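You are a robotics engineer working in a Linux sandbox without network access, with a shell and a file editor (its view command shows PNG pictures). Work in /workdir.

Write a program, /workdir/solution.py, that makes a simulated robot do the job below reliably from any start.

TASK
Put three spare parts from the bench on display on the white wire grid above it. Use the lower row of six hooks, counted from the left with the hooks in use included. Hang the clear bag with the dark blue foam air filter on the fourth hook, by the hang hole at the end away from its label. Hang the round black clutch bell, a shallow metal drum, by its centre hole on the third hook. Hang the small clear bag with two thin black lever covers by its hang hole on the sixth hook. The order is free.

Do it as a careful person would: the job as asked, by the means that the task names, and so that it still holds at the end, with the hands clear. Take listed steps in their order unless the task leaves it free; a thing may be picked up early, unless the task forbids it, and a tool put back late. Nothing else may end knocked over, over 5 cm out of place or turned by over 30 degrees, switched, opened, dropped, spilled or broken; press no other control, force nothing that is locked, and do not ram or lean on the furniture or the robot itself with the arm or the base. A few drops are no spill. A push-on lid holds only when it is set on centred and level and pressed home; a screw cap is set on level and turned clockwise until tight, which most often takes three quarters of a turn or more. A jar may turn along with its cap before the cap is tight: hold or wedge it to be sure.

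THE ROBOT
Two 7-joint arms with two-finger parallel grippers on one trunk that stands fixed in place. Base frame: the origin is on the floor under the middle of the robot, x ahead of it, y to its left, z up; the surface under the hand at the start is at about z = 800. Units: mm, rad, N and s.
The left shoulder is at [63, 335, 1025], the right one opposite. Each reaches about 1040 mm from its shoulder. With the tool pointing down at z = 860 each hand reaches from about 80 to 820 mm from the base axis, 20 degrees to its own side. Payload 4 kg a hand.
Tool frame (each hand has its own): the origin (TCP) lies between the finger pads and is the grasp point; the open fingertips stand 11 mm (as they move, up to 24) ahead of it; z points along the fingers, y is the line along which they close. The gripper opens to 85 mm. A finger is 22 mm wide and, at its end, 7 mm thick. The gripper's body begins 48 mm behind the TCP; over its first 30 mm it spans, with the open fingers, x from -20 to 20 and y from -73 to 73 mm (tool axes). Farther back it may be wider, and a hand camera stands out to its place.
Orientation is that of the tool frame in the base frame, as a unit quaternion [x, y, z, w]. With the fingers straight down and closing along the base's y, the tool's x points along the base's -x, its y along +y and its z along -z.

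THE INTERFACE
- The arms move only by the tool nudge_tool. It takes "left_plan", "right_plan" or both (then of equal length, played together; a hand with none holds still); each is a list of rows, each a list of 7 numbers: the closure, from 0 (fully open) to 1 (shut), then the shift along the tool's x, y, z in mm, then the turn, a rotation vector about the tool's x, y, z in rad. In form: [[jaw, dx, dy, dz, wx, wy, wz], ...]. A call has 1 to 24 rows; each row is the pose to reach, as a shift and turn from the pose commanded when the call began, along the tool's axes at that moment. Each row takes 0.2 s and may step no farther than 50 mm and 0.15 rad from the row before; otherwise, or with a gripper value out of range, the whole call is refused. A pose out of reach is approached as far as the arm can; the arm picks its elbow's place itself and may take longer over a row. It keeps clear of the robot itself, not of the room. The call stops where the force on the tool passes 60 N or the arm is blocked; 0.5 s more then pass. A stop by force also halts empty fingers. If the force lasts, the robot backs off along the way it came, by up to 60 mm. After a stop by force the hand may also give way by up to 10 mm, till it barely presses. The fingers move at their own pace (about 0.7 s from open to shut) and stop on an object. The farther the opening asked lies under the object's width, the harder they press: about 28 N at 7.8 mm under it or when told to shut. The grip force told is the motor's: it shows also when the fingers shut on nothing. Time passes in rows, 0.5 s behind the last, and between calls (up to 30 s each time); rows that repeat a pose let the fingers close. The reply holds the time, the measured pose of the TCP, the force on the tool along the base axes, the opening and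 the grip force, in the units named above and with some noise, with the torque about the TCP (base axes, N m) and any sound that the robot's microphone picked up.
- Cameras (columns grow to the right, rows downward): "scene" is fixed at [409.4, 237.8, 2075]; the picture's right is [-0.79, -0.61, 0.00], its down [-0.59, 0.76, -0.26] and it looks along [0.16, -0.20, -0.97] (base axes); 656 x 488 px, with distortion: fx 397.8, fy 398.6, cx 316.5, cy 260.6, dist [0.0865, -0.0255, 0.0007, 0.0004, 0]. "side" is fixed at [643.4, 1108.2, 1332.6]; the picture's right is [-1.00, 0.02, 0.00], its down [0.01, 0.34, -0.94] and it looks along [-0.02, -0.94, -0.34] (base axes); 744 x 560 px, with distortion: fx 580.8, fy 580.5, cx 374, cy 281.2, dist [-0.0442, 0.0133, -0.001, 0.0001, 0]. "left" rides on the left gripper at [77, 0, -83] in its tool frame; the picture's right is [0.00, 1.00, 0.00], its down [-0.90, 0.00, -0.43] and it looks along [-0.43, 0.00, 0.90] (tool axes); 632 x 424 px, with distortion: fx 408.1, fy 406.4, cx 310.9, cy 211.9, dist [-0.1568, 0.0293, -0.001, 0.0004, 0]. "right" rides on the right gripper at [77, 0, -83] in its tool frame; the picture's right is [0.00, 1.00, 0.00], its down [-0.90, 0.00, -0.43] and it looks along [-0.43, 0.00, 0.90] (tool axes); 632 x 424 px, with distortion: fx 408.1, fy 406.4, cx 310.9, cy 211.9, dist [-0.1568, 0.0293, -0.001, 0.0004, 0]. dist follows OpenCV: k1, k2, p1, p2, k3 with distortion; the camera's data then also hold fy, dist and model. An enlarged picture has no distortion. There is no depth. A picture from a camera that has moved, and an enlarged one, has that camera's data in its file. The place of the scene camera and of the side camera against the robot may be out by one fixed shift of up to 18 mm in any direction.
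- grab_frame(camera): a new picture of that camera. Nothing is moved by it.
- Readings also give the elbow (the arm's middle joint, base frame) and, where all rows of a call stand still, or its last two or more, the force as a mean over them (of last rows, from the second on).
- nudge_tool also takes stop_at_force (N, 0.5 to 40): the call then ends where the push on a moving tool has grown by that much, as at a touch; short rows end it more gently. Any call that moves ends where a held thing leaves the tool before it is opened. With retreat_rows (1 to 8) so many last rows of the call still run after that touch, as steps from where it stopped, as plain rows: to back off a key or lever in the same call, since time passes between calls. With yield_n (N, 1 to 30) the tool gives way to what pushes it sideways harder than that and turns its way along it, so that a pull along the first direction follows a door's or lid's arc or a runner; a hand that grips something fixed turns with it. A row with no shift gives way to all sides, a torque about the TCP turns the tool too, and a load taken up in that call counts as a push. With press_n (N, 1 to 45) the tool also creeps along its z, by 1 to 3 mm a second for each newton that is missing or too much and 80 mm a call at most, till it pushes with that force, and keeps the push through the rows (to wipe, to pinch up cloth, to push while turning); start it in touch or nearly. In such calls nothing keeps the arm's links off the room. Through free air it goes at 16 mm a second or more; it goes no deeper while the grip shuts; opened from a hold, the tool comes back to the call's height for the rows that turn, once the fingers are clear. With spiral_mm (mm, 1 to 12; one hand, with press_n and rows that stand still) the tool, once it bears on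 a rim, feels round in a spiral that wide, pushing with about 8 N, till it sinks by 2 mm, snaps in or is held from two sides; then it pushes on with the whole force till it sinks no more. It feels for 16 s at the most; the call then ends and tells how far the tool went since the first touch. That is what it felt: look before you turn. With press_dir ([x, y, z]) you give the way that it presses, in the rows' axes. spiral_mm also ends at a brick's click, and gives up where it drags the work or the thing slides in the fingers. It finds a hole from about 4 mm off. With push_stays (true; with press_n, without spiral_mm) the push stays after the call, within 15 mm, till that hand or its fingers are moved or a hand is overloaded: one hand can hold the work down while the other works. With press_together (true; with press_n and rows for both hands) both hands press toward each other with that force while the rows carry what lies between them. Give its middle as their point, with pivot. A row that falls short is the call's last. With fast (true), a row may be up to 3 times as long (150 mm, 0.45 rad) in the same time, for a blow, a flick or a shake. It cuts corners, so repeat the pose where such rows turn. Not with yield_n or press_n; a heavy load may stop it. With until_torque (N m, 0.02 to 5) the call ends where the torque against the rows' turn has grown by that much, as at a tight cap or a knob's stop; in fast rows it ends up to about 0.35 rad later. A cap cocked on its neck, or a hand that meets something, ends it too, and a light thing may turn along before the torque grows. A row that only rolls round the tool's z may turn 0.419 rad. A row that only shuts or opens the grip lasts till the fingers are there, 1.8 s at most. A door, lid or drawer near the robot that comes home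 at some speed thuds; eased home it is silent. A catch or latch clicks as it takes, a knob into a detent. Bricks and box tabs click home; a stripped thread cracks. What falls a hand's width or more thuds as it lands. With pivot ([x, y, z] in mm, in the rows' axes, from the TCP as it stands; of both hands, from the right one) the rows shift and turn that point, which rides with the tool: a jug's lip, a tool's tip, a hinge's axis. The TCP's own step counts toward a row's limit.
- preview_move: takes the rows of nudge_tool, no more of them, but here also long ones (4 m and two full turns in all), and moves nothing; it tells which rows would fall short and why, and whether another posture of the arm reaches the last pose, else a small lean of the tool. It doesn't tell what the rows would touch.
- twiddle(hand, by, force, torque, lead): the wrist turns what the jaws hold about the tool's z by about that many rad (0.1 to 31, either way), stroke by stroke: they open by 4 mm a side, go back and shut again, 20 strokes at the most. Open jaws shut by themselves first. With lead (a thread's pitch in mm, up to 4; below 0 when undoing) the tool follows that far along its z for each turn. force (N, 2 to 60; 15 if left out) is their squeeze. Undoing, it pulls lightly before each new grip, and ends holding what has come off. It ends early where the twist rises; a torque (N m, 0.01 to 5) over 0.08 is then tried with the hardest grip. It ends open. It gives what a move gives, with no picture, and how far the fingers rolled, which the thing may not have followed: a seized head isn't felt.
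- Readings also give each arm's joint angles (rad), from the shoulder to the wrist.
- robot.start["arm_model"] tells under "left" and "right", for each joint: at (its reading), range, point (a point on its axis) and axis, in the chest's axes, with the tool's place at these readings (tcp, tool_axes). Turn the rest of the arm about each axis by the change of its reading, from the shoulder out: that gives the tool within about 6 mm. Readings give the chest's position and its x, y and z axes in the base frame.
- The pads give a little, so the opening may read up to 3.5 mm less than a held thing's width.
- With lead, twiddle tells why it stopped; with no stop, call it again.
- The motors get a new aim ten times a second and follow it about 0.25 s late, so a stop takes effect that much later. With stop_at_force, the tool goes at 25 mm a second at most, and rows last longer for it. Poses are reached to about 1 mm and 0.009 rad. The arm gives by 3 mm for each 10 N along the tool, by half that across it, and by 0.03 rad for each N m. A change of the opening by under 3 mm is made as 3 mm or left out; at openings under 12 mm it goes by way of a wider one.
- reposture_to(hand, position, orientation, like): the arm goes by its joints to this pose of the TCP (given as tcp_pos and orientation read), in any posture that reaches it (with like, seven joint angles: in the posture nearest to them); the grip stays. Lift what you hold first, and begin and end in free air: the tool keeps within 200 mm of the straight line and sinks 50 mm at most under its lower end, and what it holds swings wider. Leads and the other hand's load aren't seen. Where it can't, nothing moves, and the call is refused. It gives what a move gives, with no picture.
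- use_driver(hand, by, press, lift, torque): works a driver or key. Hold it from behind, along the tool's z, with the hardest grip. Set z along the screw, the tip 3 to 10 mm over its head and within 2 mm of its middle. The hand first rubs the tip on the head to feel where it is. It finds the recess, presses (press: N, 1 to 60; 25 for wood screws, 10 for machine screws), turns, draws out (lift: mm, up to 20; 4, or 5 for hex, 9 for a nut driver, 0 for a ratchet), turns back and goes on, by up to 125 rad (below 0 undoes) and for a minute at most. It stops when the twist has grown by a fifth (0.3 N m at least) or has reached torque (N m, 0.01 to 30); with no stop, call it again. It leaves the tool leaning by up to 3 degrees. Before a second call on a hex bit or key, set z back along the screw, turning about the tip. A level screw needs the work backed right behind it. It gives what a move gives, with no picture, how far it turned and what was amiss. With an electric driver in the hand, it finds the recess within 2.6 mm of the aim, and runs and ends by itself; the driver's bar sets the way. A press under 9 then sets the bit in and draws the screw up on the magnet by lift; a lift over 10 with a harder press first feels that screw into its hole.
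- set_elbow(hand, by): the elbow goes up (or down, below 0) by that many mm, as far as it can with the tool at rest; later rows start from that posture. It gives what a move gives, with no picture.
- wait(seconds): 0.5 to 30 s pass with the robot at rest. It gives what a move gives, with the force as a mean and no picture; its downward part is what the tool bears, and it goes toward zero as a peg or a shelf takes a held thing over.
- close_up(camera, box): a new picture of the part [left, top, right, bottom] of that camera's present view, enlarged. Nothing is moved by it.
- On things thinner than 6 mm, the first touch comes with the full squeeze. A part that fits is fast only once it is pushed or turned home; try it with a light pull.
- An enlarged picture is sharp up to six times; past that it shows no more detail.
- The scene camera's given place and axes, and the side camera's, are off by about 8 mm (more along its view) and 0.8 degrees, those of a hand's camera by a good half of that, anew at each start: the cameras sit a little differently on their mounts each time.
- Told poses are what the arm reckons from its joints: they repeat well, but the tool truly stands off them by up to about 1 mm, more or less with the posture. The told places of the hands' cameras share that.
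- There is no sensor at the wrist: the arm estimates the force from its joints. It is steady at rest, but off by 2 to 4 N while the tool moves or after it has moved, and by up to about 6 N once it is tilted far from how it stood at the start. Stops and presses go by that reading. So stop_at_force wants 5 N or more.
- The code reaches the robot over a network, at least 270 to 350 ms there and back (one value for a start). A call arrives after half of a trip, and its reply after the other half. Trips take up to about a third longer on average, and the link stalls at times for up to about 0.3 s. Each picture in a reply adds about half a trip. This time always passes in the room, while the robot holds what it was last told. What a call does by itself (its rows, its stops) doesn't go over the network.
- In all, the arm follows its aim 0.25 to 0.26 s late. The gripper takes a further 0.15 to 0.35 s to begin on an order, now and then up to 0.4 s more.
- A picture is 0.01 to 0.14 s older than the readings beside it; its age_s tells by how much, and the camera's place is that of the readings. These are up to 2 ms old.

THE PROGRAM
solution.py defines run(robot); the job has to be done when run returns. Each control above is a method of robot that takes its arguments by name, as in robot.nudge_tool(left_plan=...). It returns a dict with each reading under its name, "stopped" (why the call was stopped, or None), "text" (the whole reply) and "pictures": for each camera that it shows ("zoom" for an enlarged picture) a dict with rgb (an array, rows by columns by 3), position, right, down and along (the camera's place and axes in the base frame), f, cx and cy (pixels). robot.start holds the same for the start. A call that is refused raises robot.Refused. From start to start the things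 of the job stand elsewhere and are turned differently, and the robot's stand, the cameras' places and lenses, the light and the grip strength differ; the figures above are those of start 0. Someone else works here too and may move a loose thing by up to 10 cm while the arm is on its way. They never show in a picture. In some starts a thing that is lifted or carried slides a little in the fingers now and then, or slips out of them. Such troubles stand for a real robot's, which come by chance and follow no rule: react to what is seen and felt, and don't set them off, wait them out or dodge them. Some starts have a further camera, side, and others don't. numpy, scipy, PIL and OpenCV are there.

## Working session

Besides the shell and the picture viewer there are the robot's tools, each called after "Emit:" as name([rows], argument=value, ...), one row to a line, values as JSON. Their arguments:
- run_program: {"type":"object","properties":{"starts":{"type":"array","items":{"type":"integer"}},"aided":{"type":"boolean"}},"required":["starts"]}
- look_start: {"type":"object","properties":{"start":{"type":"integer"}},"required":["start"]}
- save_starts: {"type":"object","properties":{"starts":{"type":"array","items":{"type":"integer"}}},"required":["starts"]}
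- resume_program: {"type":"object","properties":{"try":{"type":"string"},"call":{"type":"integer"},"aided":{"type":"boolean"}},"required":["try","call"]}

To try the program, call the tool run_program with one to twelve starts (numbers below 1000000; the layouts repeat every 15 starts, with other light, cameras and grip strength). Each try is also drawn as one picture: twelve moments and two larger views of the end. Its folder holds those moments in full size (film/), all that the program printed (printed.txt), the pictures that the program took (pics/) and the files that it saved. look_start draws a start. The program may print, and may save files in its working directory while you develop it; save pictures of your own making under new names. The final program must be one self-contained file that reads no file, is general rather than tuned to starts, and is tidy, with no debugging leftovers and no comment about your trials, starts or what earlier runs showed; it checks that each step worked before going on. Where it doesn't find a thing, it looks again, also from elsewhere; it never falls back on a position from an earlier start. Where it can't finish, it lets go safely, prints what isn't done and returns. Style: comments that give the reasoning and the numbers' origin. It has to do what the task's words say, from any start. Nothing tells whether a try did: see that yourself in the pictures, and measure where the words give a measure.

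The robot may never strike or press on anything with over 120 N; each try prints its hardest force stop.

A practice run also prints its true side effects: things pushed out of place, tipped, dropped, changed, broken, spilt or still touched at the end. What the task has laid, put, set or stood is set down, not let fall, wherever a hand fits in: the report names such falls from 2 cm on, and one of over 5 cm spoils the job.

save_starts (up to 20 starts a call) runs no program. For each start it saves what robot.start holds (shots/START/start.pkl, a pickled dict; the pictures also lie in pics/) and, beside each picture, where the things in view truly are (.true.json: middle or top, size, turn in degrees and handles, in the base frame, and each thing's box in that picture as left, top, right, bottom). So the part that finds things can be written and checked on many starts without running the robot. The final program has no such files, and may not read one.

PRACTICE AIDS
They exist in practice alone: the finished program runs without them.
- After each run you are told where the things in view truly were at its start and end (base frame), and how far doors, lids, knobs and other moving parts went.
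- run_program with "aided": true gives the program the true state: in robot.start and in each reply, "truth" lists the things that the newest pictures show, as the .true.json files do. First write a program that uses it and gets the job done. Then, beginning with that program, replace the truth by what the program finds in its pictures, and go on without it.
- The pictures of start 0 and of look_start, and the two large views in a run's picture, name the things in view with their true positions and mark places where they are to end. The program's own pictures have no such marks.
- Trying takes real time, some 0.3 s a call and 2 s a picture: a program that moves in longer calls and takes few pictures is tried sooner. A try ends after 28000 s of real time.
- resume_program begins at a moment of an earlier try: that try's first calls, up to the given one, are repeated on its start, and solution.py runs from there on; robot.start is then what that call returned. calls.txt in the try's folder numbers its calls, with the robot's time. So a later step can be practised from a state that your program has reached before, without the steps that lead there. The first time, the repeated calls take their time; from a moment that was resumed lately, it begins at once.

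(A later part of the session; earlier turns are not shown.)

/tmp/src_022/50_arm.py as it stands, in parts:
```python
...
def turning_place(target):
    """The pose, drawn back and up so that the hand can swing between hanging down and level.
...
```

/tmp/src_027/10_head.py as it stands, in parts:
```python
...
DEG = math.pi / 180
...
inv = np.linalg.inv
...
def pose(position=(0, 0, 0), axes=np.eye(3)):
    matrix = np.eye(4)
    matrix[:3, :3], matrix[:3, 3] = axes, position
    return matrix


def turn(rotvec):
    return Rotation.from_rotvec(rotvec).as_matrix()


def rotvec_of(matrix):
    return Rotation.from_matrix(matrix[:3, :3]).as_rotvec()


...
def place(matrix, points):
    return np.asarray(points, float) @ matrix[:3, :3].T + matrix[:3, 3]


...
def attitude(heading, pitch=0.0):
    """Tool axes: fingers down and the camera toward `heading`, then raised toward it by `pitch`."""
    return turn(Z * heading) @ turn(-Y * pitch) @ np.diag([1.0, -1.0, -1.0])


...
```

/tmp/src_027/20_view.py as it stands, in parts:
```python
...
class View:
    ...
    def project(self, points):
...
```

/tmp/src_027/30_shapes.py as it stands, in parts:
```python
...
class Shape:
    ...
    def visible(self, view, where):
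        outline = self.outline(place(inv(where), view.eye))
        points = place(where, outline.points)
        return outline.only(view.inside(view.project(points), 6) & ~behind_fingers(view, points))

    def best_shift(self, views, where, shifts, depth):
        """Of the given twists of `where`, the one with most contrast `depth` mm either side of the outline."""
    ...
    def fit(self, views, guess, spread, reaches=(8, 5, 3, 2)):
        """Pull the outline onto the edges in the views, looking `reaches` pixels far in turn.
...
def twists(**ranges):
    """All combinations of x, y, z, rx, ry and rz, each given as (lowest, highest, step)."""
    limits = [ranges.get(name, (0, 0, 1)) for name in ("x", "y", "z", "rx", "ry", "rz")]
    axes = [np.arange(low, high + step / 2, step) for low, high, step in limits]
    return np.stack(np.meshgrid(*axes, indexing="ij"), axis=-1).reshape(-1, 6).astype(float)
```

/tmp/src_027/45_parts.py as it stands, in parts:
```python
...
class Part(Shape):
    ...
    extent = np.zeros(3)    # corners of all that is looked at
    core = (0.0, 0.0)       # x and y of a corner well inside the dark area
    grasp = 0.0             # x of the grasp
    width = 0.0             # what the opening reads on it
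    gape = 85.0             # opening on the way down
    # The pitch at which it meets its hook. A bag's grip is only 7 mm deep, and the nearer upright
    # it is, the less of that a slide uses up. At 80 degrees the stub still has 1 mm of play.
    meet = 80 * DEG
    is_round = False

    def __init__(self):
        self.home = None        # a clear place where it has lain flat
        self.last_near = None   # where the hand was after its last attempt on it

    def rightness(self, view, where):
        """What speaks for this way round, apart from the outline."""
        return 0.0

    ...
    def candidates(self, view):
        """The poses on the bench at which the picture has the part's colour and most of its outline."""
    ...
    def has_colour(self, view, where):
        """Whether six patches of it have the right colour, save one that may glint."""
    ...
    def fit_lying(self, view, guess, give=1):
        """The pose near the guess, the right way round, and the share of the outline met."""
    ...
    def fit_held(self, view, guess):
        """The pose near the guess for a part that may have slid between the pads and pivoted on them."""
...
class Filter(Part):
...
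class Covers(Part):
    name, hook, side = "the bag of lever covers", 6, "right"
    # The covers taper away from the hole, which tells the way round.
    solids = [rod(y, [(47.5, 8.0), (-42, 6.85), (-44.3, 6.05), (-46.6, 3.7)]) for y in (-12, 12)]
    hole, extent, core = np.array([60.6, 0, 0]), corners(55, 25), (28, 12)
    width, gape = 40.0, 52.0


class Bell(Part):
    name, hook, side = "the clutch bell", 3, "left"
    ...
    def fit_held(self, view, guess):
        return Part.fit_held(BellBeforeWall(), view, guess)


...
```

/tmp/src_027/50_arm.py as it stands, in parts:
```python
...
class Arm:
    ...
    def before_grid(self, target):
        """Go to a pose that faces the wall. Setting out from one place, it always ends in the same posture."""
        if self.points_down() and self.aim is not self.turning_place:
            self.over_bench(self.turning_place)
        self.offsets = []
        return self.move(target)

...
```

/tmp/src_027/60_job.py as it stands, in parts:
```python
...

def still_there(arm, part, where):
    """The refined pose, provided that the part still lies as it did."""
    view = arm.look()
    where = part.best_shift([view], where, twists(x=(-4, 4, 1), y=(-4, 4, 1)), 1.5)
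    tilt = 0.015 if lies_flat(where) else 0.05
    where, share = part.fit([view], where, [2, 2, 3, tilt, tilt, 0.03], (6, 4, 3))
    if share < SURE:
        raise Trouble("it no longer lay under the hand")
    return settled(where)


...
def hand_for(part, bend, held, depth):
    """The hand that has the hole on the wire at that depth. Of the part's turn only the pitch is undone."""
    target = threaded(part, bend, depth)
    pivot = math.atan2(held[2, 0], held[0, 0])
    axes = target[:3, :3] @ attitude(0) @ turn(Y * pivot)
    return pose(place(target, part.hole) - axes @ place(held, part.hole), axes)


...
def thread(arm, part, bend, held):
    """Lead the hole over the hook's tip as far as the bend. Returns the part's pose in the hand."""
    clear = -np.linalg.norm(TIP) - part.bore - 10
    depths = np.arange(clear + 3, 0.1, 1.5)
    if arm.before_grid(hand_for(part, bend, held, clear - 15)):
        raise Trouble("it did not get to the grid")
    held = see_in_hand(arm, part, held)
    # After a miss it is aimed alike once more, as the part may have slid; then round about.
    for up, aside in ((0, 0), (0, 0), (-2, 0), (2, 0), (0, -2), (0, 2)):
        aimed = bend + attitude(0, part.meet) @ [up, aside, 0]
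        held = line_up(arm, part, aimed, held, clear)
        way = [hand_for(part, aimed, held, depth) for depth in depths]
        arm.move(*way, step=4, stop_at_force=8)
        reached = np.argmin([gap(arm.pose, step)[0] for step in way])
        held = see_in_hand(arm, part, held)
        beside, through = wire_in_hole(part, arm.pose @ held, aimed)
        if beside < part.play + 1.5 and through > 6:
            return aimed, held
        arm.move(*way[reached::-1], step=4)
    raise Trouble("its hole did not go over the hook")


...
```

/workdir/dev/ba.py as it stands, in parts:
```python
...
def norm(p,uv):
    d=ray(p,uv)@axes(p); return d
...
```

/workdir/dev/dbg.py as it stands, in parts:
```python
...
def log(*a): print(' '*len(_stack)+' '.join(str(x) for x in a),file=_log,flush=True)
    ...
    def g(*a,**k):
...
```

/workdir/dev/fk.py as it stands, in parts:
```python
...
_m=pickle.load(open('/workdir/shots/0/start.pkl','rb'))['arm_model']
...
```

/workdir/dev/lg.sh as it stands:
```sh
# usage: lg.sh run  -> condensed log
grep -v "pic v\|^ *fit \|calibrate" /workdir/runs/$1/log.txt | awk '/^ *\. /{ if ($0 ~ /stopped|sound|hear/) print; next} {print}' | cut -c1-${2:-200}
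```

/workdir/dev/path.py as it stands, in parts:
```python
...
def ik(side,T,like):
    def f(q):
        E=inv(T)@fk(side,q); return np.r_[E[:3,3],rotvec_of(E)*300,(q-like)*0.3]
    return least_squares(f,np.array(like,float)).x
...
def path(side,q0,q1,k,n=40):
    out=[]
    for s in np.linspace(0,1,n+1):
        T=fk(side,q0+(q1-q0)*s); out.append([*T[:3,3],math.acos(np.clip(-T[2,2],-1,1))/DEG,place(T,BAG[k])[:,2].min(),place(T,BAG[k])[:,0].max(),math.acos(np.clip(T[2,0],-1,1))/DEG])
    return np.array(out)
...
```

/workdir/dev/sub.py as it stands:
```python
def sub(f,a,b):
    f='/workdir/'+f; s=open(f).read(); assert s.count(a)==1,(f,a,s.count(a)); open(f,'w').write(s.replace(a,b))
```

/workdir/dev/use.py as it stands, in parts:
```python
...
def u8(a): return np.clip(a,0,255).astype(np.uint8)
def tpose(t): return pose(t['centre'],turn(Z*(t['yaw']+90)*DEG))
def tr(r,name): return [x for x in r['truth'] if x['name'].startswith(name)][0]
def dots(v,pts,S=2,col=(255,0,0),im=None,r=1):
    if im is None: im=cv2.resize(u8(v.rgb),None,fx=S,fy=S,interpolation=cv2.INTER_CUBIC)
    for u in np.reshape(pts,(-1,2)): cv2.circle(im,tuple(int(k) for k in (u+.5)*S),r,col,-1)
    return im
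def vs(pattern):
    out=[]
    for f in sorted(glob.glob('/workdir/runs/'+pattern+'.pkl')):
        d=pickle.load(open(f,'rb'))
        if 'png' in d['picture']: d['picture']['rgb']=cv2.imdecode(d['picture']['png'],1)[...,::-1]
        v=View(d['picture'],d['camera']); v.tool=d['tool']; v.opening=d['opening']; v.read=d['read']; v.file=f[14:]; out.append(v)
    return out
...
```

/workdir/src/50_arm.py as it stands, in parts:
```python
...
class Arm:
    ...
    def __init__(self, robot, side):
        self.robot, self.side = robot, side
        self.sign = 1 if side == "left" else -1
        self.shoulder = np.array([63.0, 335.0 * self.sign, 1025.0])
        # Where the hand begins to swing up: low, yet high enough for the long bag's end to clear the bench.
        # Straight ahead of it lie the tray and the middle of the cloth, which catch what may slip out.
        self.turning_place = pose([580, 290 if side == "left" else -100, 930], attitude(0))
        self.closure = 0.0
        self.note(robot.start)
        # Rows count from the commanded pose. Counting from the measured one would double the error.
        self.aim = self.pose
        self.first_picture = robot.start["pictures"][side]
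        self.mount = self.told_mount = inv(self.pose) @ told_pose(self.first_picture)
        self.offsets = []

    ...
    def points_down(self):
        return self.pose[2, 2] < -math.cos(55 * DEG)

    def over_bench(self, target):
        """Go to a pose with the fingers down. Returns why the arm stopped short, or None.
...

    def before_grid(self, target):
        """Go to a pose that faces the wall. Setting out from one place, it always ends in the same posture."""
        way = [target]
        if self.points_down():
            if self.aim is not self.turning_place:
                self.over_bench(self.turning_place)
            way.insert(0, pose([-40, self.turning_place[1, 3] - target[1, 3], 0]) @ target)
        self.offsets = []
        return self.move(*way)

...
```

```bash
cd /workdir; grep -n "pic v.*Covers_measure\|^ *\. r" runs/029_start201/log.txt | awk '/Covers_measure/{f=1} f' | head -20 | cut -c1-150; echo; sh dev/lg.sh 029_start202 200 | awk '/HARNESS/{f=1} f' | head -22
```

```text
780:  pic v104_Covers_measure_hook
781:  . r t 539.0 [ 862.3 -356.  1110. ] e [-0.4  0.2  0.5] F [0.5, 7.4, 1.0] w 85.3 q -0.47 0.77 -0.71 1.58 2.85 0.54 -2.44  
782:  pic v105_Covers_measure_hook
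783:  . r t 541.7 [ 912.5 -219.  1095.6] e [ 0.5 -0.9  0.1] F [0.9, 5.4, -0.1] w 85.3 q -0.10 0.86 -0.56 1.36 2.53 0.61 -2.23  
784:  pic v106_Covers_measure_hook
785:  . r t 544.4 [ 908.8 -274.  1131.8] e [0.4 0.1 0.7] F [1.7, 6.9, -0.3] w 85.3 q -0.20 0.79 -0.57 1.36 2.55 0.49 -2.24  
786:  pic v107_Covers_measure_hook
787:  . r t 546.9 [ 912.5 -329.  1095.6] e [-0.3  0.1 -0.5] F [1.0, 6.6, 0.2] w 85.3 q -0.36 0.87 -0.67 1.40 2.76 0.51 -2.33  
788:  pic v108_Covers_measure_hook
789:  . r t 548.9 [ 921. -274. 1086.] e [-0.3  0.4 -0.2] F [-0.1, 5.5, 1.2] w 85.3 q -0.22 0.89 -0.62 1.36 2.66 0.56 -2.29  
790:  pic v109_Covers_measure_hook
792:  . r t 551.7 [ 800.5 -274.  1151.2] e [ 0.2  0.1 -0.5] F [0.4, 6.5, 1.1] w 85.3 q -0.36 0.66 -0.74 1.80 2.79 0.84 -2.47  
794:  . r t 555.8 [ 580. -100.  930.] e [0.2 0.3 0.9] F [0.2, 0.3, -1.7] w 85.3 q 0.02 0.87 -0.89 1.19 0.65 1.36 -0.84  
795:  . r t 558.1 [ 600. -280. 1130.] e [ 0.1 -0.1  0. ] F [0.0, 0.3, -0.9] w 85.3 q -0.52 0.63 -1.29 1.16 0.75 1.52 -0.58  
809:  . r t 568.6 [ 422.9 -134.2  997.2] e [-0.1  0.2 -0.1] F [-0.4, 0.0, -1.3] w 85.3 q -0.32 0.68 -1.40 1.65 0.68 1.40 1.91  
823:  . r t 576.7 [ 421.3 -134.1  861.6] e [-0.   0.3 -0.4] F [0.0, -0.1, -0.2] w 52.5 q -0.23 0.83 -1.19 1.88 0.89 1.09 1.74  
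827:  . r t 578.4 [ 421.3 -134.   851.2] e [-0.4  0.5 -0.7] F [0.0, 0.4, -0.5] w 52.5 q -0.21 0.85 -1.17 1.89 0.91 1.07 1.72  
828:  . r t 580.5 [ 421.3 -134.   815.2] e [ 0.4 -0.1 13.9] F [-0.1, -1.1, 0.0] w 52.5 q -0.19 0.88 -1.13 1.91 0.95 1.02 1.70 stopped in row 4 (right 
832:  . r t 582.1 [ 421.7 -134.1  830.4] e [-0.1 -0.2 -0.3] F [-0.3, -0.5, -1.1] w 52.5 q -0.20 0.87 -1.13 1.91 0.95 1.02 1.70  
833:  . r t 584.6 [ 421.7 -134.1  830.4] e [0.1 0.5 0.8] F [-0.3, -0.8, 1.8] w 39.9 q -0.20 0.87 -1.13 1.91 0.95 1.02 1.70  

   HARNESS left the tool [ 765.   290.  1038.6] e [0 0 0]
   EXC thread Trouble('it did not get to the grid')
  EXC hang Trouble('it did not get to the grid')
 = let_go None TRUE [803.0, 289.0, 828.0] yaw 1.0 tilt 12 cpu 0.0
  = spot ([810.9 289.1 826.5][-0.5 14.2  0.9], 0.847) TRUE [809.0, 290.0, 827.0] yaw 1.0 tilt 12 cpu 2.2
 = search [810.9 289.1 826.5][-0.5 14.2  0.9] TRUE [809.0, 290.0, 827.0] yaw 1.0 tilt 12 cpu 2.2
  = choose_grasp [33.2  0.  16.5][171.7   0.   54.1] TRUE [809.0, 290.0, 827.0] yaw 1.0 tilt 12 cpu 0.0
  = spot (None, 0) TRUE [809.0, 290.0, 827.0] yaw 1.0 tilt 12 cpu 0.2
  EXC hover_over Trouble('it was no longer where it had been seen')
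 = let_go None TRUE [809.0, 290.0, 827.0] yaw 1.0 tilt 12 cpu 0.0
  = spot ([810.4 289.  826.3][-0.6 14.2  0.9], 0.857) TRUE [809.0, 290.0, 827.0] yaw 1.0 tilt 12 cpu 0.7
 = search [810.4 289.  826.3][-0.6 14.2  0.9] TRUE [809.0, 290.0, 827.0] yaw 1.0 tilt 12 cpu 0.7
  = choose_grasp [33.2  0.  16.5][171.7   0.   54.1] TRUE [809.0, 290.0, 827.0] yaw 1.0 tilt 12 cpu 0.0
  = spot (None, 0) TRUE [809.0, 290.0, 827.0] yaw 1.0 tilt 12 cpu 0.2
  EXC hover_over Trouble('it was no longer where it had been seen')
 = let_go None TRUE [809.0, 290.0, 827.0] yaw 1.0 tilt 12 cpu 0.0
  = spot ([810.7 288.9 826.5][-0.6 14.1  1. ], 0.852) TRUE [809.0, 290.0, 827.0] yaw 1.0 tilt 12 cpu 0.6
 = search [810.7 288.9 826.5][-0.6 14.1  1. ] TRUE [809.0, 290.0, 827.0] yaw 1.0 tilt 12 cpu 0.6
  = choose_grasp [33.2  0.  16.5][171.7   0.   54.1] TRUE [809.0, 290.0, 827.0] yaw 1.0 tilt 12 cpu 0.0
  = spot (None, 0) TRUE [809.0, 290.0, 827.0] yaw 1.0 tilt 12 cpu 0.2
  EXC hover_over Trouble('it was no longer where it had been seen')
 = let_go None TRUE [809.0, 290.0, 827.0] yaw 1.0 tilt 12 cpu 0.0
```

```bash
cd /workdir; cat dev/path.py dev/fk.py; grep "^ *\. r" runs/029_start201/log.txt | cut -c1-130 | sed -n '1,9p'; grep "^ *\. r" runs/029_start201/log.txt | grep -A3 "580. -100" | cut -c1-130 | tail -12;  grep "^ *\. r" runs/028_start201/log.txt | grep -A3 "580. -310" | cut -c1-130 | tail -9
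```

```text
exec(open('/workdir/dev/fk.py').read())
np.set_printoptions(linewidth=220,suppress=True,precision=2)
def ik(side,T,like):
    def f(q):
        E=inv(T)@fk(side,q); return np.r_[E[:3,3],rotvec_of(E)*300,(q-like)*0.3]
    return least_squares(f,np.array(like,float)).x
BAG={'F':np.array([[x,y,14] for x in(-138,82) for y in(-59,59)]),'C':np.array([[x,y,24] for x in(-73,73) for y in(-50,50)]),'B':np.array([[x,y,16] for x in(-44,44) for y in(-44,44)])}
def path(side,q0,q1,k,n=40):
    out=[]
    for s in np.linspace(0,1,n+1):
        T=fk(side,q0+(q1-q0)*s); out.append([*T[:3,3],math.acos(np.clip(-T[2,2],-1,1))/DEG,place(T,BAG[k])[:,2].min(),place(T,BAG[k])[:,0].max(),math.acos(np.clip(T[2,0],-1,1))/DEG])
    return np.array(out)
cases=[('left','F',546,310,0,75),('left','F',653,360,0,125),('left','F',596,269,183,25),('left','F',740,200,40,25),('left','B',305,363,0,225),('left','B',331,458,0,225),('left','B',486,42,0,175),('right','C',322,-79,-21,-225),('right','C',371,181,80,-175),('right','C',421,-134,176,-275),('right','C',316,-174,259,-275),('right','C',297,-284,77,-275),('right','C',740,-150,77,-275)]
def start(side,x,y,z,h):
    sg=1 if side=='left' else -1
    b=math.atan2(y-335*sg,x-63); A=pose([x,y,z],attitude(h*DEG)); roll=np.clip(wrap(h*DEG-b),-2.9,2.9)
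    return sg,b,ik(side,A,[-sg*b,0.5,0,1.5,0,1.1,-sg*roll])
exec(open('/workdir/dev/use.py').read())
_m=pickle.load(open('/workdir/shots/0/start.pkl','rb'))['arm_model']
def fk(side,q):
    m=_m[side]; T=np.eye(4)
    for a,p,ax,qq in zip(m['at'],m['point'],m['axis'],q):
        T=T@pose(p)@pose(axes=turn(unit(ax)*(qq-a)))@pose(-np.array(p))
    return pose([0,0,1024.7])@T@pose(m['tcp'],np.array(m['tool_axes']).T)
. r t 9.3 [ 380. -480. 1100.] e [ 0.1  0.3 -0.2] F [0.2, 0.8, -0.7] w 85.3 q -1.47 0.46 -1.56 1.56 0.46 1.57 -0.08  
 . r t 55.9 [ 580. -100.  930.] e [-0.3  0.  -0.2] F [0.9, -0.1, 0.5] w 85.3 q 0.01 0.87 -0.89 1.19 0.65 1.36 -0.84  
 . r t 60.4 [ 700.   80. 1190.] e [-0.1  0.  -0.2] F [1.0, 5.5, -0.4] w 85.3 q 0.57 0.68 -0.56 1.33 1.85 1.12 -1.84  
 . r t 62.6 [ 700.  -30. 1240.] e [-0.8  0.6  0.3] F [2.3, 5.7, 0.8] w 85.3 q 0.32 0.45 -0.61 1.53 1.82 0.94 -1.83  
 . r t 65.0 [ 700. -140. 1190.] e [-0.5  0.1  0.3] F [0.0, 7.5, 0.5] w 85.3 q 0.09 0.36 -0.56 1.84 2.10 0.76 -2.17  
 . r t 67.2 [ 700. -250. 1240.] e [-0.3  0.1  0.3] F [0.9, 5.9, -0.4] w 85.3 q -0.21 0.18 -0.52 1.85 2.24 0.40 -2.25  
 . r t 69.3 [ 700. -360. 1190.] e [0.  0.6 0.6] F [0.1, 6.9, 0.3] w 85.3 q -0.89 0.36 -1.03 1.97 2.76 0.45 -2.50  
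 . r t 74.8 [ 580. -100.  930.] e [-0.6 -0.2  0.1] F [0.4, -0.4, -1.3] w 85.3 q 0.09 0.80 -0.67 1.20 0.48 1.30 -0.73  
 . r t 79.8 [ 380. -480. 1100.] e [-0.8  0.1 -0.2] F [-0.7, -0.8, -1.9] w 85.3 q -1.48 0.46 -1.56 1.56 0.46 1.57 -0.08  
  . r t 726.5 [ 580. -100.  930.] e [-0.4  0.9  0.6] F [-0.2, 0.0, -1.5] w 85.3 q 0.03 0.85 -0.84 1.19 0.61 1.35 -0.81  
  . r t 729.3 [ 720.   -99.7 1100. ] e [-0.3  0.2 -0.1] F [-0.8, 4.6, -1.0] w 85.3 q -0.05 0.73 -1.08 1.21 1.22 1.15 -1.06  
  . r t 736.0 [ 771.6 -100.2  993.7] e [0.2 0.7 0.3] F [-0.9, 0.9, -1.2] w 85.3 q 0.26 0.94 -0.37 0.64 0.45 1.28 -0.46  
  . r t 744.9 [829.1 -98.7 871.2] e [-0.3  0.6 -0.4] F [-0.2, 1.9, -0.4] w 52.5 q 0.25 1.10 -0.31 0.71 0.49 0.96 -0.50  
--
  . r t 828.7 [ 580. -100.  930.] e [ 0.5  0.2 -0.6] F [-2.3, 1.0, -1.5] w 39.9 q 0.02 0.87 -0.88 1.18 0.65 1.37 -0.83  
   . r t 834.1 [ 909.8 -274.5 1085.8] e [ 0.1 -0.3  0.1] F [0.6, 6.7, 0.1] w 39.9 q -0.14 0.83 -0.43 1.42 2.72 0.55 -2.49  
   . r t 836.7 [ 924.1 -274.3 1082.7] e [-0.7 -0.8  0.3] F [-0.1, 8.0, -0.8] w 39.9 q -0.13 0.85 -0.43 1.36 2.72 0.52 -2.47  
   . r t 841.3 [ 946.5 -274.3 1071.7] e [-0.4 -1.  -0.3] F [0.8, 6.2, -0.8] w 39.9 q -0.12 0.92 -0.42 1.27 2.71 0.49 -2.45  
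--
. r t 862.6 [ 580. -100.  930.] e [-0.2  0.3 -0.2] F [-0.9, 1.4, -1.6] w 84.8 q 0.05 0.83 -0.77 1.19 0.56 1.33 -0.78  
. r t 867.4 [ 380. -480. 1100.] e [-0.7 -0.4 -0.3] F [1.1, 1.7, -2.2] w 84.8 q -1.47 0.47 -1.56 1.55 0.46 1.58 -0.08  
  . r t 340.3 [ 421.5 -134.1  861.8] e [-0.9  0.   0.1] F [-0.3, -1.2, -1.1] w 52.1 q -0.23 0.83 -1.19 1.88 0.88 1.09 1.75  
--
  . r t 358.3 [ 580. -310.  930.] e [-0.2 -0.3 -0.6] F [0.0, 1.4, -1.5] w 39.9 q -0.52 0.88 -1.15 1.39 0.80 1.37 -0.63  
   . r t 362.9 [ 909.8 -274.8 1085.8] e [-0.8 -0.3  0.9] F [1.3, 5.8, -0.4] w 39.9 q -0.39 1.01 -1.00 1.41 2.62 0.72 -1.95  
   . r t 364.7 [ 924.2 -274.8 1083.5] e [-0.3  0.4 -0.3] F [0.9, 6.9, 1.6] w 39.9 q -0.36 1.04 -0.98 1.35 2.60 0.69 -1.93  
   . r t 369.2 [ 946.6 -274.8 1072.4] e [-0.5 -0.4  0.1] F [0.9, 5.9, 0.1] w 39.9 q -0.33 1.08 -0.97 1.26 2.61 0.65 -1.90  
--
. r t 389.0 [ 580. -310.  930.] e [ 0.  -0.7 -0.9] F [0.1, 1.4, -0.6] w 85.3 q -0.55 0.93 -1.23 1.39 0.86 1.41 -0.67  
. r t 392.4 [ 380. -480. 1100.] e [-0.3 -0.2 -0.8] F [-0.3, -1.1, -0.5] w 85.3 q -1.47 0.47 -1.56 1.56 0.47 1.58 -0.09  
```

```bash
cd /workdir; cat > /tmp/a.py <<'E'
exec(open('/workdir/dev/path.py').read().split('BAG=')[0])
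print(_m['right']['range'])
for y in (-310,-100):
  T=pose([580,y,930],attitude(0))
  for like in ([-.6+.38,.9,-1.2,1.5,.85,1.4,-1.0],[-.3,1.1,-1.3,1.5,1.0,1.5,-.8],[-.4,1.3,-1.4,1.5,1.2,1.6,-.8]):
    q=ik('right',T,np.array(like)); print(y,q)
E
python3 /tmp/a.py; for r in 029_start201 029_start208 028_start201; do grep "^ *\. r" runs/$r/log.txt | sed 's/.* t \([0-9.]*\) \(\[[^]]*\]\).* q \([-0-9. ]*\).*/\3 \2/' | sort -k6,6g | head -2; done
```

```text
[[-3.05433, 3.05433], [-2.19911, 2.19911], [-3.05433, 3.05433], [0.03491, 2.53073], [-3.05433, 3.05433], [-2.04204, 2.04204], [-3.05433, 3.05433]]
-310 [-0.54  0.93 -1.24  1.39  0.88  1.42 -0.68]
-310 [-0.56  1.   -1.37  1.39  0.98  1.5  -0.75]
-310 [-0.57  1.12 -1.55  1.39  1.12  1.63 -0.83]
-100 [-0.06  0.98 -1.16  1.18  0.87  1.47 -0.96]
-100 [-0.08  1.04 -1.28  1.18  0.97  1.54 -1.01]
-100 [-0.1   1.12 -1.46  1.18  1.12  1.64 -1.08]
-0.01 0.53 -0.20 1.54 2.27 0.24 -2.24   [ 831.8 -274.5 1134. ]
-0.01 0.53 -0.20 1.55 2.27 0.24 -2.25   [ 831.8 -274.5 1134. ]
0.24 0.28 -0.03 1.75 1.95 0.27 -2.05   [ 734.3 -226.1 1183.3]
0.24 0.28 -0.03 1.75 1.95 0.27 -2.05   [ 734.3 -226.1 1183.3]
0.56 0.73 0.94 1.44 2.55 -1.27 -2.71   [ 580. -310.  930.]
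-0.39 0.22 -0.74 1.85 2.19 0.45 -2.16   [ 700. -250. 1240.]
```

```bash
cd /workdir; cat > /tmp/e.py <<'E'
exec(open('dev/sub.py').read())
sub('src/50_arm.py','''        # Straight ahead of it lie the tray and the middle of the cloth, which catch what may slip out.
        self.turning_place = pose([580, 290 if side == "left" else -100, 930], attitude(0))
''','''        self.turning_place = pose([580, 310 if side == "left" else -180, 930], attitude(0))
''')
sub('src/50_arm.py','''        way = [target]
        if self.points_down():
            if self.aim is not self.turning_place:
                self.over_bench(self.turning_place)
            way.insert(0, pose([-40, self.turning_place[1, 3] - target[1, 3], 0]) @ target)
        self.offsets = []
''','''        if self.points_down() and self.aim is not self.turning_place:
            self.over_bench(self.turning_place)
        self.offsets = []
''')
sub('src/50_arm.py','''    def before_grid(self, target):
        """Go to a pose that faces the wall. Setting out from one place, it always ends in the same posture."""''','''    def before_grid(self, *way):
        """Go to poses that face the wall. Setting out from one place, it always ends in the same posture."""''')
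sub('src/60_job.py','''    if arm.before_grid(hand_for(part, bend, held, clear - 15)):
''','''    start = hand_for(part, bend, held, clear - 15)
    if arm.before_grid(pose([-30, part.detour, 0]) @ start, start):
''')
sub('src/45_parts.py','''    is_round = False
''','''    detour = 0.0            # how far to the left of its hook it is raised
    is_round = False
''')
sub('src/45_parts.py','''    width, gape = 40.0, 52.0
''','''    width, gape = 40.0, 52.0
    # Right under the way to its hook lies the cloth's loose hanger. The cloth itself is a safer ground.
    detour = 100.0
''')
E
python3 /tmp/e.py
cat > /tmp/a.py <<'E'
exec(open('/workdir/dev/use.py').read())
def after(run,part,kind,n,skip=0,pat='HARNESS'):
    L=open(f'runs/{run}/log.txt').read().split('\n'); idx=[i for i,l in enumerate(L) if 'EXC '+kind in l]
    out=[]
    for i in idx:
        pics=[l.split()[1] for l in L[:i] if ' pic ' in l]
        if part in pics[-1]: out.append(pics[-1])
    return out
S=[('029_start202','Filter','hover_over'),('029_start208','Filter','hover_over'),('029_start208','Bell','still_there'),('029_start206','Filter','still_there'),('029_start206','Filter','hover_over'),('029_start202','Bell','hover_over')]
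ims=[]
for r,p,k in S:
    f=after(r,p,k,1); print(r,p,k,f[:3],len(f)); v=vs(f'{r}/{f[min(1,len(f)-1)]}')[0]
    ims.append(cv2.putText(cv2.resize(u8(v.rgb),(632,424)),v.file,(5,15),0,.5,(255,0,0)))
im=np.vstack([np.hstack(ims[i:i+2]) for i in (0,2,4)])
cv2.imwrite('/tmp/a.png',im[...,::-1])
E
python3 /tmp/a.py
```

```text
029_start202 Filter hover_over ['v027_Filter_spot', 'v030_Filter_spot', 'v033_Filter_spot'] 29
029_start208 Filter hover_over ['v046_Filter_spot', 'v049_Filter_spot', 'v052_Filter_spot'] 26
029_start208 Bell still_there ['v100_Bell_still_there', 'v105_Bell_still_there', 'v110_Bell_still_there'] 29
029_start206 Filter still_there ['v225_Filter_still_there', 'v243_Filter_still_there', 'v255_Filter_still_there'] 7
029_start206 Filter hover_over ['v027_Filter_spot', 'v030_Filter_spot', 'v033_Filter_spot'] 19
029_start202 Bell hover_over ['v109_Bell_spot'] 1
```

View /tmp/a.png

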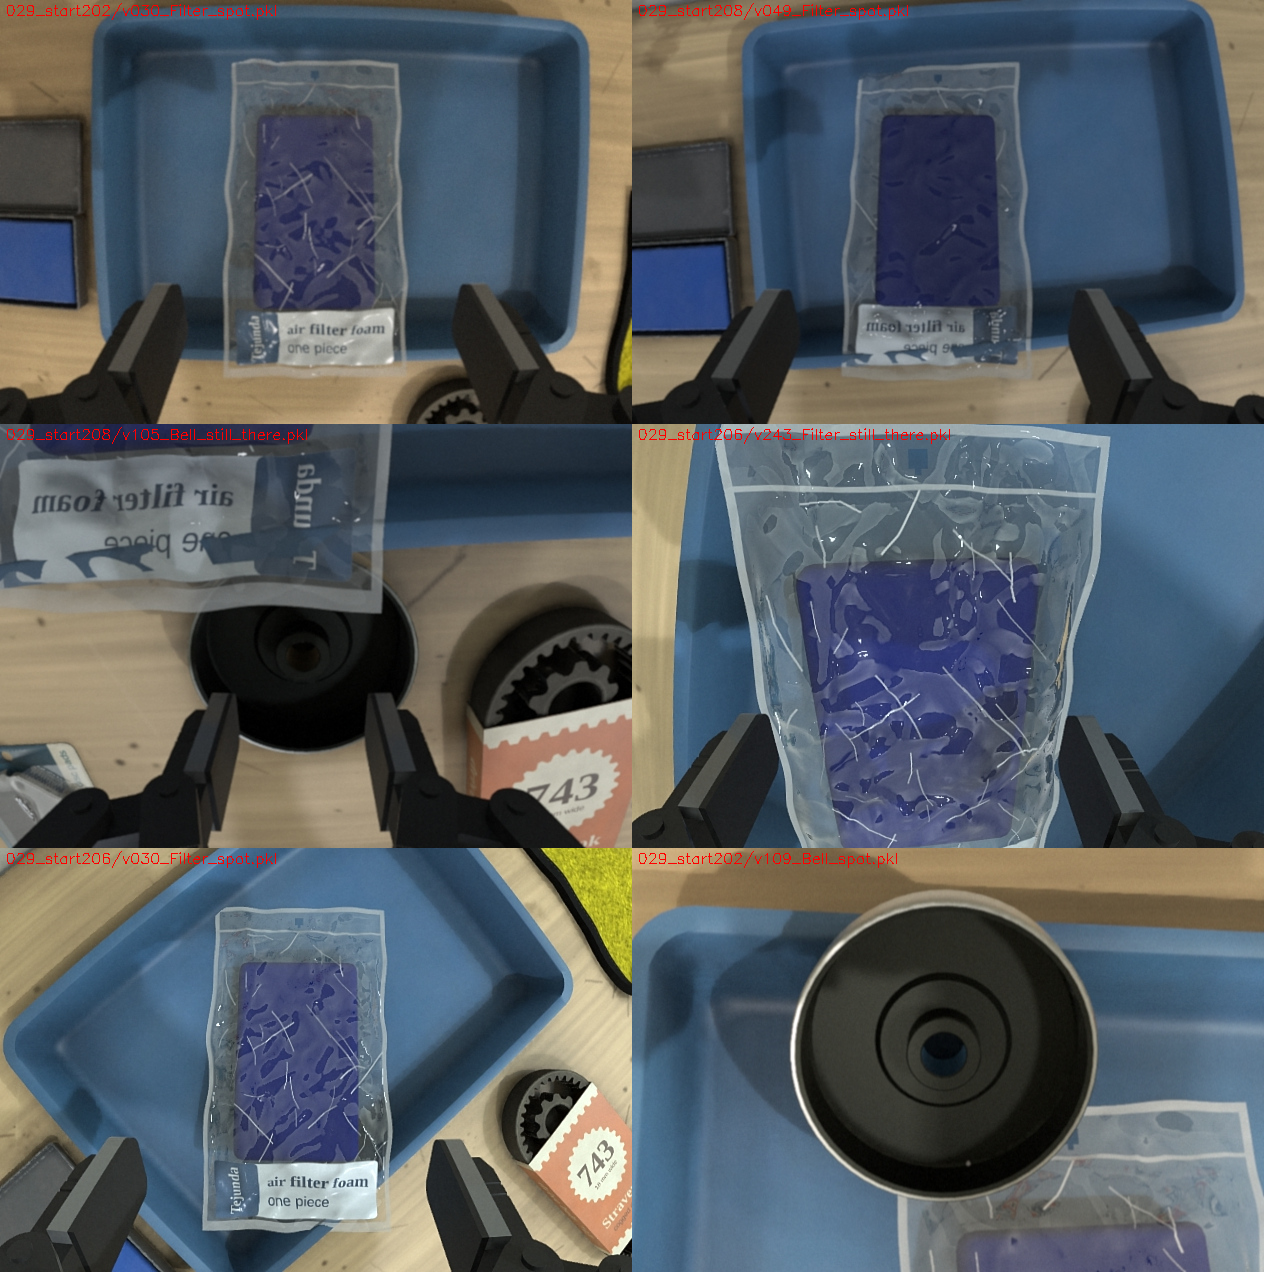

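```bash
cd /workdir; cat > /tmp/a.py <<'E'
exec(open('/workdir/dev/use.py').read())
p=Filter()
def guess(v):
    t=tr(v.read,'air'); w=tpose(t); tilt=t.get('tilt') or 0
    if tilt>90: w=pose(t['centre'],turn(Z*(t['yaw']+270)*DEG)); tilt=180-tilt
    return w@pose(axes=turn(Y*tilt*DEG))
names=['029_start202/v030*','029_start208/v049*','029_start206/v030*','029_start206/v243*','029_start206/v225*','029_start206/v255*','029_start202/v028*','025_start3/v045*','025_start3/v050*','028_start200/v017*','028_start200/v021*','028_start205/v021*']
for n in names:
    v=vs(n)[0]; g=guess(v); out=[]
    R,G,B=cv2.split(v.rgb)
    for k in (0,.3,.6,1):
        v.tone=np.maximum(np.maximum(R,G)+k*(G-B),0)
        w,s=p.fit_lying(v,g,5); out.append(f'{s:.2f} e{np.linalg.norm(w[:3,3]-g[:3,3]):.0f} c{len([c for c in p.candidates(v) if np.linalg.norm(c[:2,3]-g[:2,3])<40])}')
    print(v.file,p.has_colour(v,g),out)
E
python3 /tmp/a.py
```

```text
029_start202/v030_Filter_spot.pkl False ['0.76 e3 c0', '0.84 e3 c0', '0.87 e2 c0', '0.88 e2 c0']
029_start208/v049_Filter_spot.pkl False ['1.00 e1 c0', '1.00 e1 c0', '1.00 e1 c0', '1.00 e1 c0']
029_start206/v030_Filter_spot.pkl False ['0.80 e2 c0', '0.86 e2 c0', '0.90 e2 c0', '0.89 e2 c0']
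029_start206/v243_Filter_still_there.pkl False ['0.46 e10 c0', '0.57 e6 c0', '0.59 e6 c0', '0.65 e5 c0']
029_start206/v225_Filter_still_there.pkl False ['0.35 e7 c0', '0.37 e4 c0', '0.38 e3 c0', '0.44 e3 c0']
029_start206/v255_Filter_still_there.pkl False ['0.43 e10 c0', '0.53 e10 c0', '0.48 e10 c0', '0.42 e3 c0']
029_start202/v028_Filter_spot.pkl True ['0.94 e2 c1', '0.97 e2 c1', '0.98 e2 c1', '0.99 e3 c1']
025_start3/v045_Filter_spot.pkl True ['0.95 e4 c1', '0.98 e4 c1', '0.98 e4 c1', '0.98 e4 c1']
025_start3/v050_Filter_spot.pkl True ['0.92 e9 c1', '0.94 e9 c1', '0.94 e10 c1', '0.95 e10 c1']
028_start200/v017_Filter_spot.pkl True ['0.89 e6 c3', '0.92 e6 c3', '0.97 e5 c3', '1.00 e1 c3']
028_start200/v021_Filter_still_there.pkl True ['0.81 e6 c1', '0.83 e1 c3', '0.80 e3 c3', '0.80 e3 c3']
028_start205/v021_Filter_still_there.pkl True ['0.92 e1 c3', '0.93 e1 c3', '0.93 e1 c3', '0.94 e1 c3']
```

```bash
cd /workdir; grep -B14 -A3 "pic v243" runs/029_start206/log.txt | cut -c1-190; cat > /tmp/a.py <<'E'
exec(open('/workdir/dev/use.py').read())
import re
p=Filter()
L=open('runs/029_start206/log.txt').read().split('\n')
ims=[]
for n in ('v225','v243','v255'):
    v=vs('029_start206/'+n+'*')[0]
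    i=[i for i,l in enumerate(L) if 'pic '+n in l][0]
    l=[l for l in L[:i] if '= hover_over' in l][-1]
    a,b=[np.array(x.split(),float) for x in re.findall(r'\[(.*?)\]',l)[:2]]
    g=pose(a,turn(b*DEG)); print(l, tr(v.read,'air'))
    R,G,B=cv2.split(v.rgb)
    v.tone=np.maximum(np.maximum(R,G)+.8*(G-B),0)
    w=p.best_shift([v],g,twists(x=(-4,4,1),y=(-4,4,1)),1.5); w,s=p.fit([v],w,[2,2,3,.05,.05,.03],(6,4,3)); print(s,w[:3,3],rotvec_of(w)/DEG)
    im=np.dstack([u8(v.tone*1.5)]*3)
    for T,c in ((g,(255,0,0)),(w,(0,255,0))): im=dots(v,v.project(place(T,p.visible(v,T).points)),1,c,im)
    ims.append(np.hstack([u8(v.rgb),im]))
cv2.imwrite('/tmp/a.png',np.vstack(ims)[...,::-1])
E
python3 /tmp/a.py
```

```text
   fit Filter [788.8 302.6 834.4][  3.3  -0.1 -65.7] share 0.55 moved [-3.2  1.9 -6. ][2.7 1.7 0.7]
   pic v242_Filter_spot
   fit Filter [788.6 308.3 826.3][ 10.3  -8.8 -66.7] share 0.59 moved [ 0.1 -0.1 -0.2][0.1 0.2 0.1]
   fit Filter [790.1 304.5 826.4][ -9.9 -12.2 112.6] share 0.57 moved [-1.2  0.1 -0.3][-0.7 -0.5  0.2]
   fit Filter [789.5 304.8 827.8][ 10.3  -5.8 -66. ] share 0.68 moved [-2.2  0.9 -7.1][-1.4  2.7  0.6]
   fit Filter [788.3 297.9 834.1][-11.4 -11.  111.7] share 0.58 moved [ 0.6 -0.  -0.3][-0.6  1.2  1. ]
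   fit Filter [784.8 291.5 842.5][ 18.9 -11.3 -65.4] share 0.49 moved [-0.8 -0.2 -3.6][-3.7  2.9  0.2]
   fit Filter [786.6 288.  842.1][-12.2 -21.  112.5] share 0.53 moved [-0.1  0.1 -4.1][ 4.  -3.1  0.2]
   fit Filter [778.7 289.4 853.7][ 14.2 -23.4 -68.8] share 0.63 moved [-2.3 -0.4 -3.6][-1.6  2.3 -0.6]
   fit Filter [779.9 285.7 854.3][-25.5 -15.3 107.9] share 0.66 moved [ 1.4  0.5 -3.8][ 1.8 -2.4 -0.5]
  = spot ([788.6 308.3 826.3][ 10.3  -8.8 -66.7], 0.593) TRUE [790.0, 306.0, 826.0] yaw -67.0 tilt 20 cpu 2.2
 = hover_over [788.6 308.3 826.3][ 10.3  -8.8 -66.7] TRUE [790.0, 306.0, 826.0] yaw -67.0 tilt 20 cpu 2.2
 = choose_grasp [28.   0.  12.2][180.   0.   0.] TRUE [790.0, 306.0, 826.0] yaw -67.0 tilt 20 cpu 0.0
  . l t 1210.1 [790.  279.8 870.4] e [-0.2  0.2 -0.6] F [0.5, -0.3, 2.1] w 85.2 q -0.06 1.09 -0.55 0.75 0.62 1.21 0.83  
   pic v243_Filter_still_there
   fit Filter [790.6 307.4 827.3][  4.1  -3.2 -66.8] share 0.66 moved [0.7 0.6 0.6][-7.8  1.2  0.1]
   EXC still_there Trouble('it no longer lay under the hand')
  EXC pick Trouble('it no longer lay under the hand')
 = hover_over [787.1 303.8 828.6][ 10.6  -5.6 -65.4] TRUE [787.0, 306.0, 826.0] yaw -66.0 tilt 20 cpu 4.9 {'name': 'air filter pack', 'centre': [791.0, 307.0, 826.0], 'size': [118.0, 220.0, 17.0], 'yaw': -156.0, 'tilt': 20, 'foot_top_z': [797.0, 854.0]}
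0.7397563676633444 [790.68 305.43 825.44] [ 17.8  -11.68 -65.51]
 = hover_over [788.6 308.3 826.3][ 10.3  -8.8 -66.7] TRUE [790.0, 306.0, 826.0] yaw -67.0 tilt 20 cpu 2.2 {'name': 'air filter pack', 'centre': [790.0, 306.0, 826.0], 'size': [118.0, 220.0, 17.0], 'yaw': -157.0, 'tilt': 20, 'foot_top_z': [797.0, 854.0]}
0.7620334441980784 [790.39 307.18 826.03] [  7.26  -5.08 -66.6 ]
 = hover_over [780.6 297.4 839.7][ 17.1 -17.4 -67.5] TRUE [790.0, 306.0, 826.0] yaw -67.0 tilt 20 cpu 5.1 {'name': 'air filter pack', 'centre': [790.0, 306.0, 826.0], 'size': [118.0, 220.0, 17.0], 'yaw': -157.0, 'tilt': 20, 'foot_top_z': [797.0, 854.0]}
0.6952380952380953 [777.76 294.68 840.46] [ 19.81 -19.14 -67.91]
```

View /tmp/a.png

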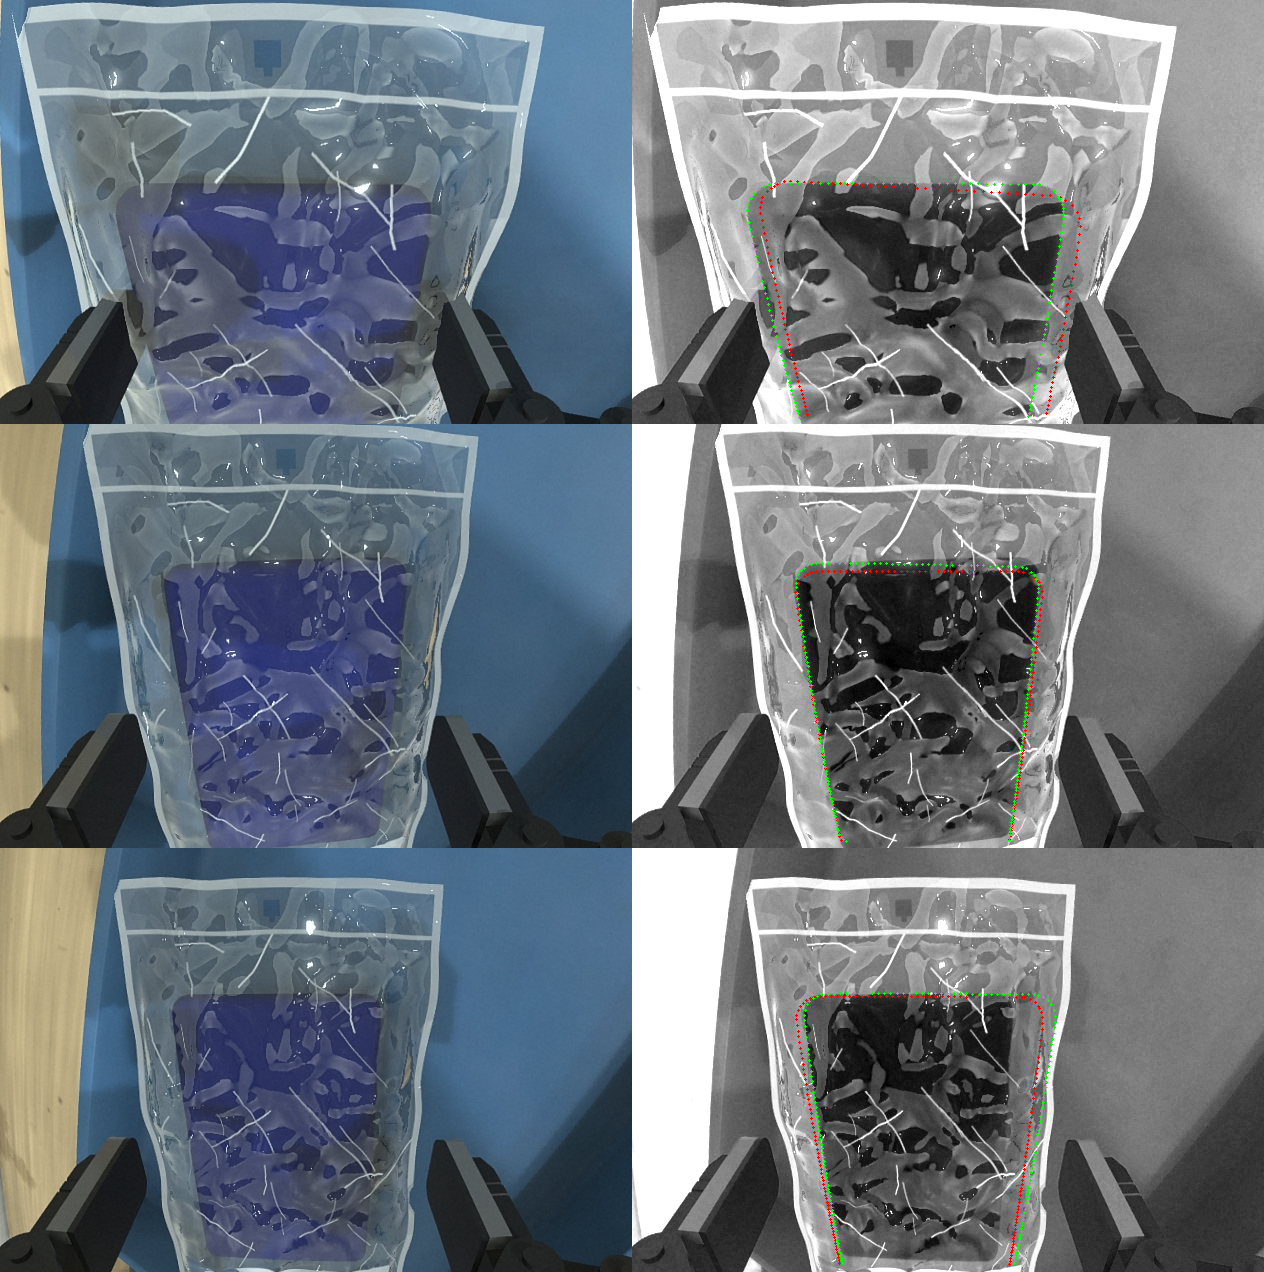

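```bash
cd /workdir; cat > /tmp/a.py <<'E'
exec(open('/workdir/dev/use.py').read())
import re, collections
p=Filter()
def guess(v):
    t=tr(v.read,'air'); w=tpose(t); tilt=t.get('tilt') or 0
    if tilt>90: w=pose(t['centre'],turn(Z*(t['yaw']+270)*DEG)); tilt=180-tilt
    return w@pose(axes=turn(Y*tilt*DEG))
tray=[vs(n)[0] for n in ['029_start202/v030*','029_start208/v049*','029_start206/v030*','029_start206/v242*','029_start206/v243*','029_start206/v225*','029_start206/v255*','029_start202/v028*','025_start3/v045*','025_start3/v050*']]
sets={'tray':tray,'still':vs('028_*/v*Filter_still_there'),'zoom':[v for v in vs('028_*/v*Filter_spot') if 'dist' not in v.picture],'hand':vs('028_*/v*Filter_look_in_hand')[::2]}
for name,V in sets.items():
  for k in (0,.5,1,2,4):
    S=[];E=[]
    for v in V:
        R,G,B=cv2.split(v.rgb)
        v.tone=np.maximum(np.maximum(R,G)+k*(50-(R+B-2*G)),0)/(1+k/2)
        g=guess(v)
        if name=='hand':
            if abs(v.opening-80)>4: continue
            g=v.tool@pose(place(inv(v.tool),g[:3,3])*[1,0,1],attitude(0)); w,s=p.fit_held(v,g)
        elif name=='tray': w,s=p.fit_lying(v,g,5)
        else:
            w=p.best_shift([v],g,twists(x=(-4,4,1),y=(-4,4,1)),1.5); w,s=p.fit([v],w,[2,2,3,.015,.015,.03],(6,4,3))
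        S.append(s);E.append((inv(g)@w)[:3,3])
    E=np.array(E)
    print(name,k,np.round(S,2) if name=='tray' else np.percentile(S,[0,10,50]),E.mean(0),E.std(0))
E
python3 /tmp/a.py
```

```text
tray 0 [0.76 1.   0.8  0.46 0.46 0.35 0.43 0.94 0.95 0.92] [ 1.68 -0.99 -0.64] [2.98 1.5  4.91]
tray 0.5 [0.84 1.   0.88 0.52 0.59 0.39 0.56 0.98 0.99 0.94] [ 1.52 -0.64 -1.9 ] [3.18 1.6  3.33]
tray 1 [0.88 1.   0.9  0.53 0.63 0.35 0.56 0.99 0.99 0.96] [ 1.41 -0.84 -0.45] [2.94 1.49 2.99]
tray 2 [0.93 1.   0.92 0.57 0.65 0.41 0.59 1.   1.   0.97] [ 1.49 -0.89 -1.35] [2.89 1.52 2.82]
tray 4 [0.97 1.   0.96 0.52 0.7  0.45 0.76 1.   1.   1.  ] [ 0.98 -0.92 -1.54] [2.83 1.68 3.64]
still 0 [0.79 0.89 0.93] [ 0.07 -0.08  0.24] [0.75 0.66 0.46]
still 0.5 [0.76 0.9  0.93] [ 0.05 -0.08  0.22] [0.75 0.66 0.46]
still 1 [0.76 0.9  0.93] [ 0.04 -0.08  0.21] [0.75 0.66 0.46]
still 2 [0.73 0.91 0.93] [ 0.03 -0.09  0.18] [0.73 0.66 0.46]
still 4 [0.8  0.9  0.94] [-0.08 -0.09  0.15] [0.51 0.65 0.47]
zoom 0 [0.86 0.88 0.91] [ 0.12 -0.31  0.28] [0.81 0.91 0.67]
zoom 0.5 [0.88 0.91 0.94] [ 0.07 -0.31  0.16] [0.8  0.9  0.66]
zoom 1 [0.89 0.93 0.95] [ 0.02 -0.31  0.05] [0.8  0.9  0.65]
zoom 2 [0.92 0.93 0.96] [-0.06 -0.31 -0.14] [0.81 0.89 0.66]
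zoom 4 [0.94 0.95 0.97] [-0.19 -0.31 -0.4 ] [0.83 0.89 0.69]
hand 0 [0.91 0.92 0.95] [ 0.04 -0.01 -0.  ] [0.5  0.06 0.47]
hand 0.5 [0.92 0.92 0.96] [ 0.03 -0.01 -0.01] [0.5  0.06 0.47]
hand 1 [0.92 0.92 0.96] [ 0.03 -0.01 -0.02] [0.5  0.06 0.47]
hand 2 [0.92 0.93 0.97] [ 0.02 -0.01 -0.03] [0.5  0.07 0.47]
hand 4 [0.91 0.93 0.97] [ 0.01 -0.02 -0.06] [0.5  0.07 0.47]
```

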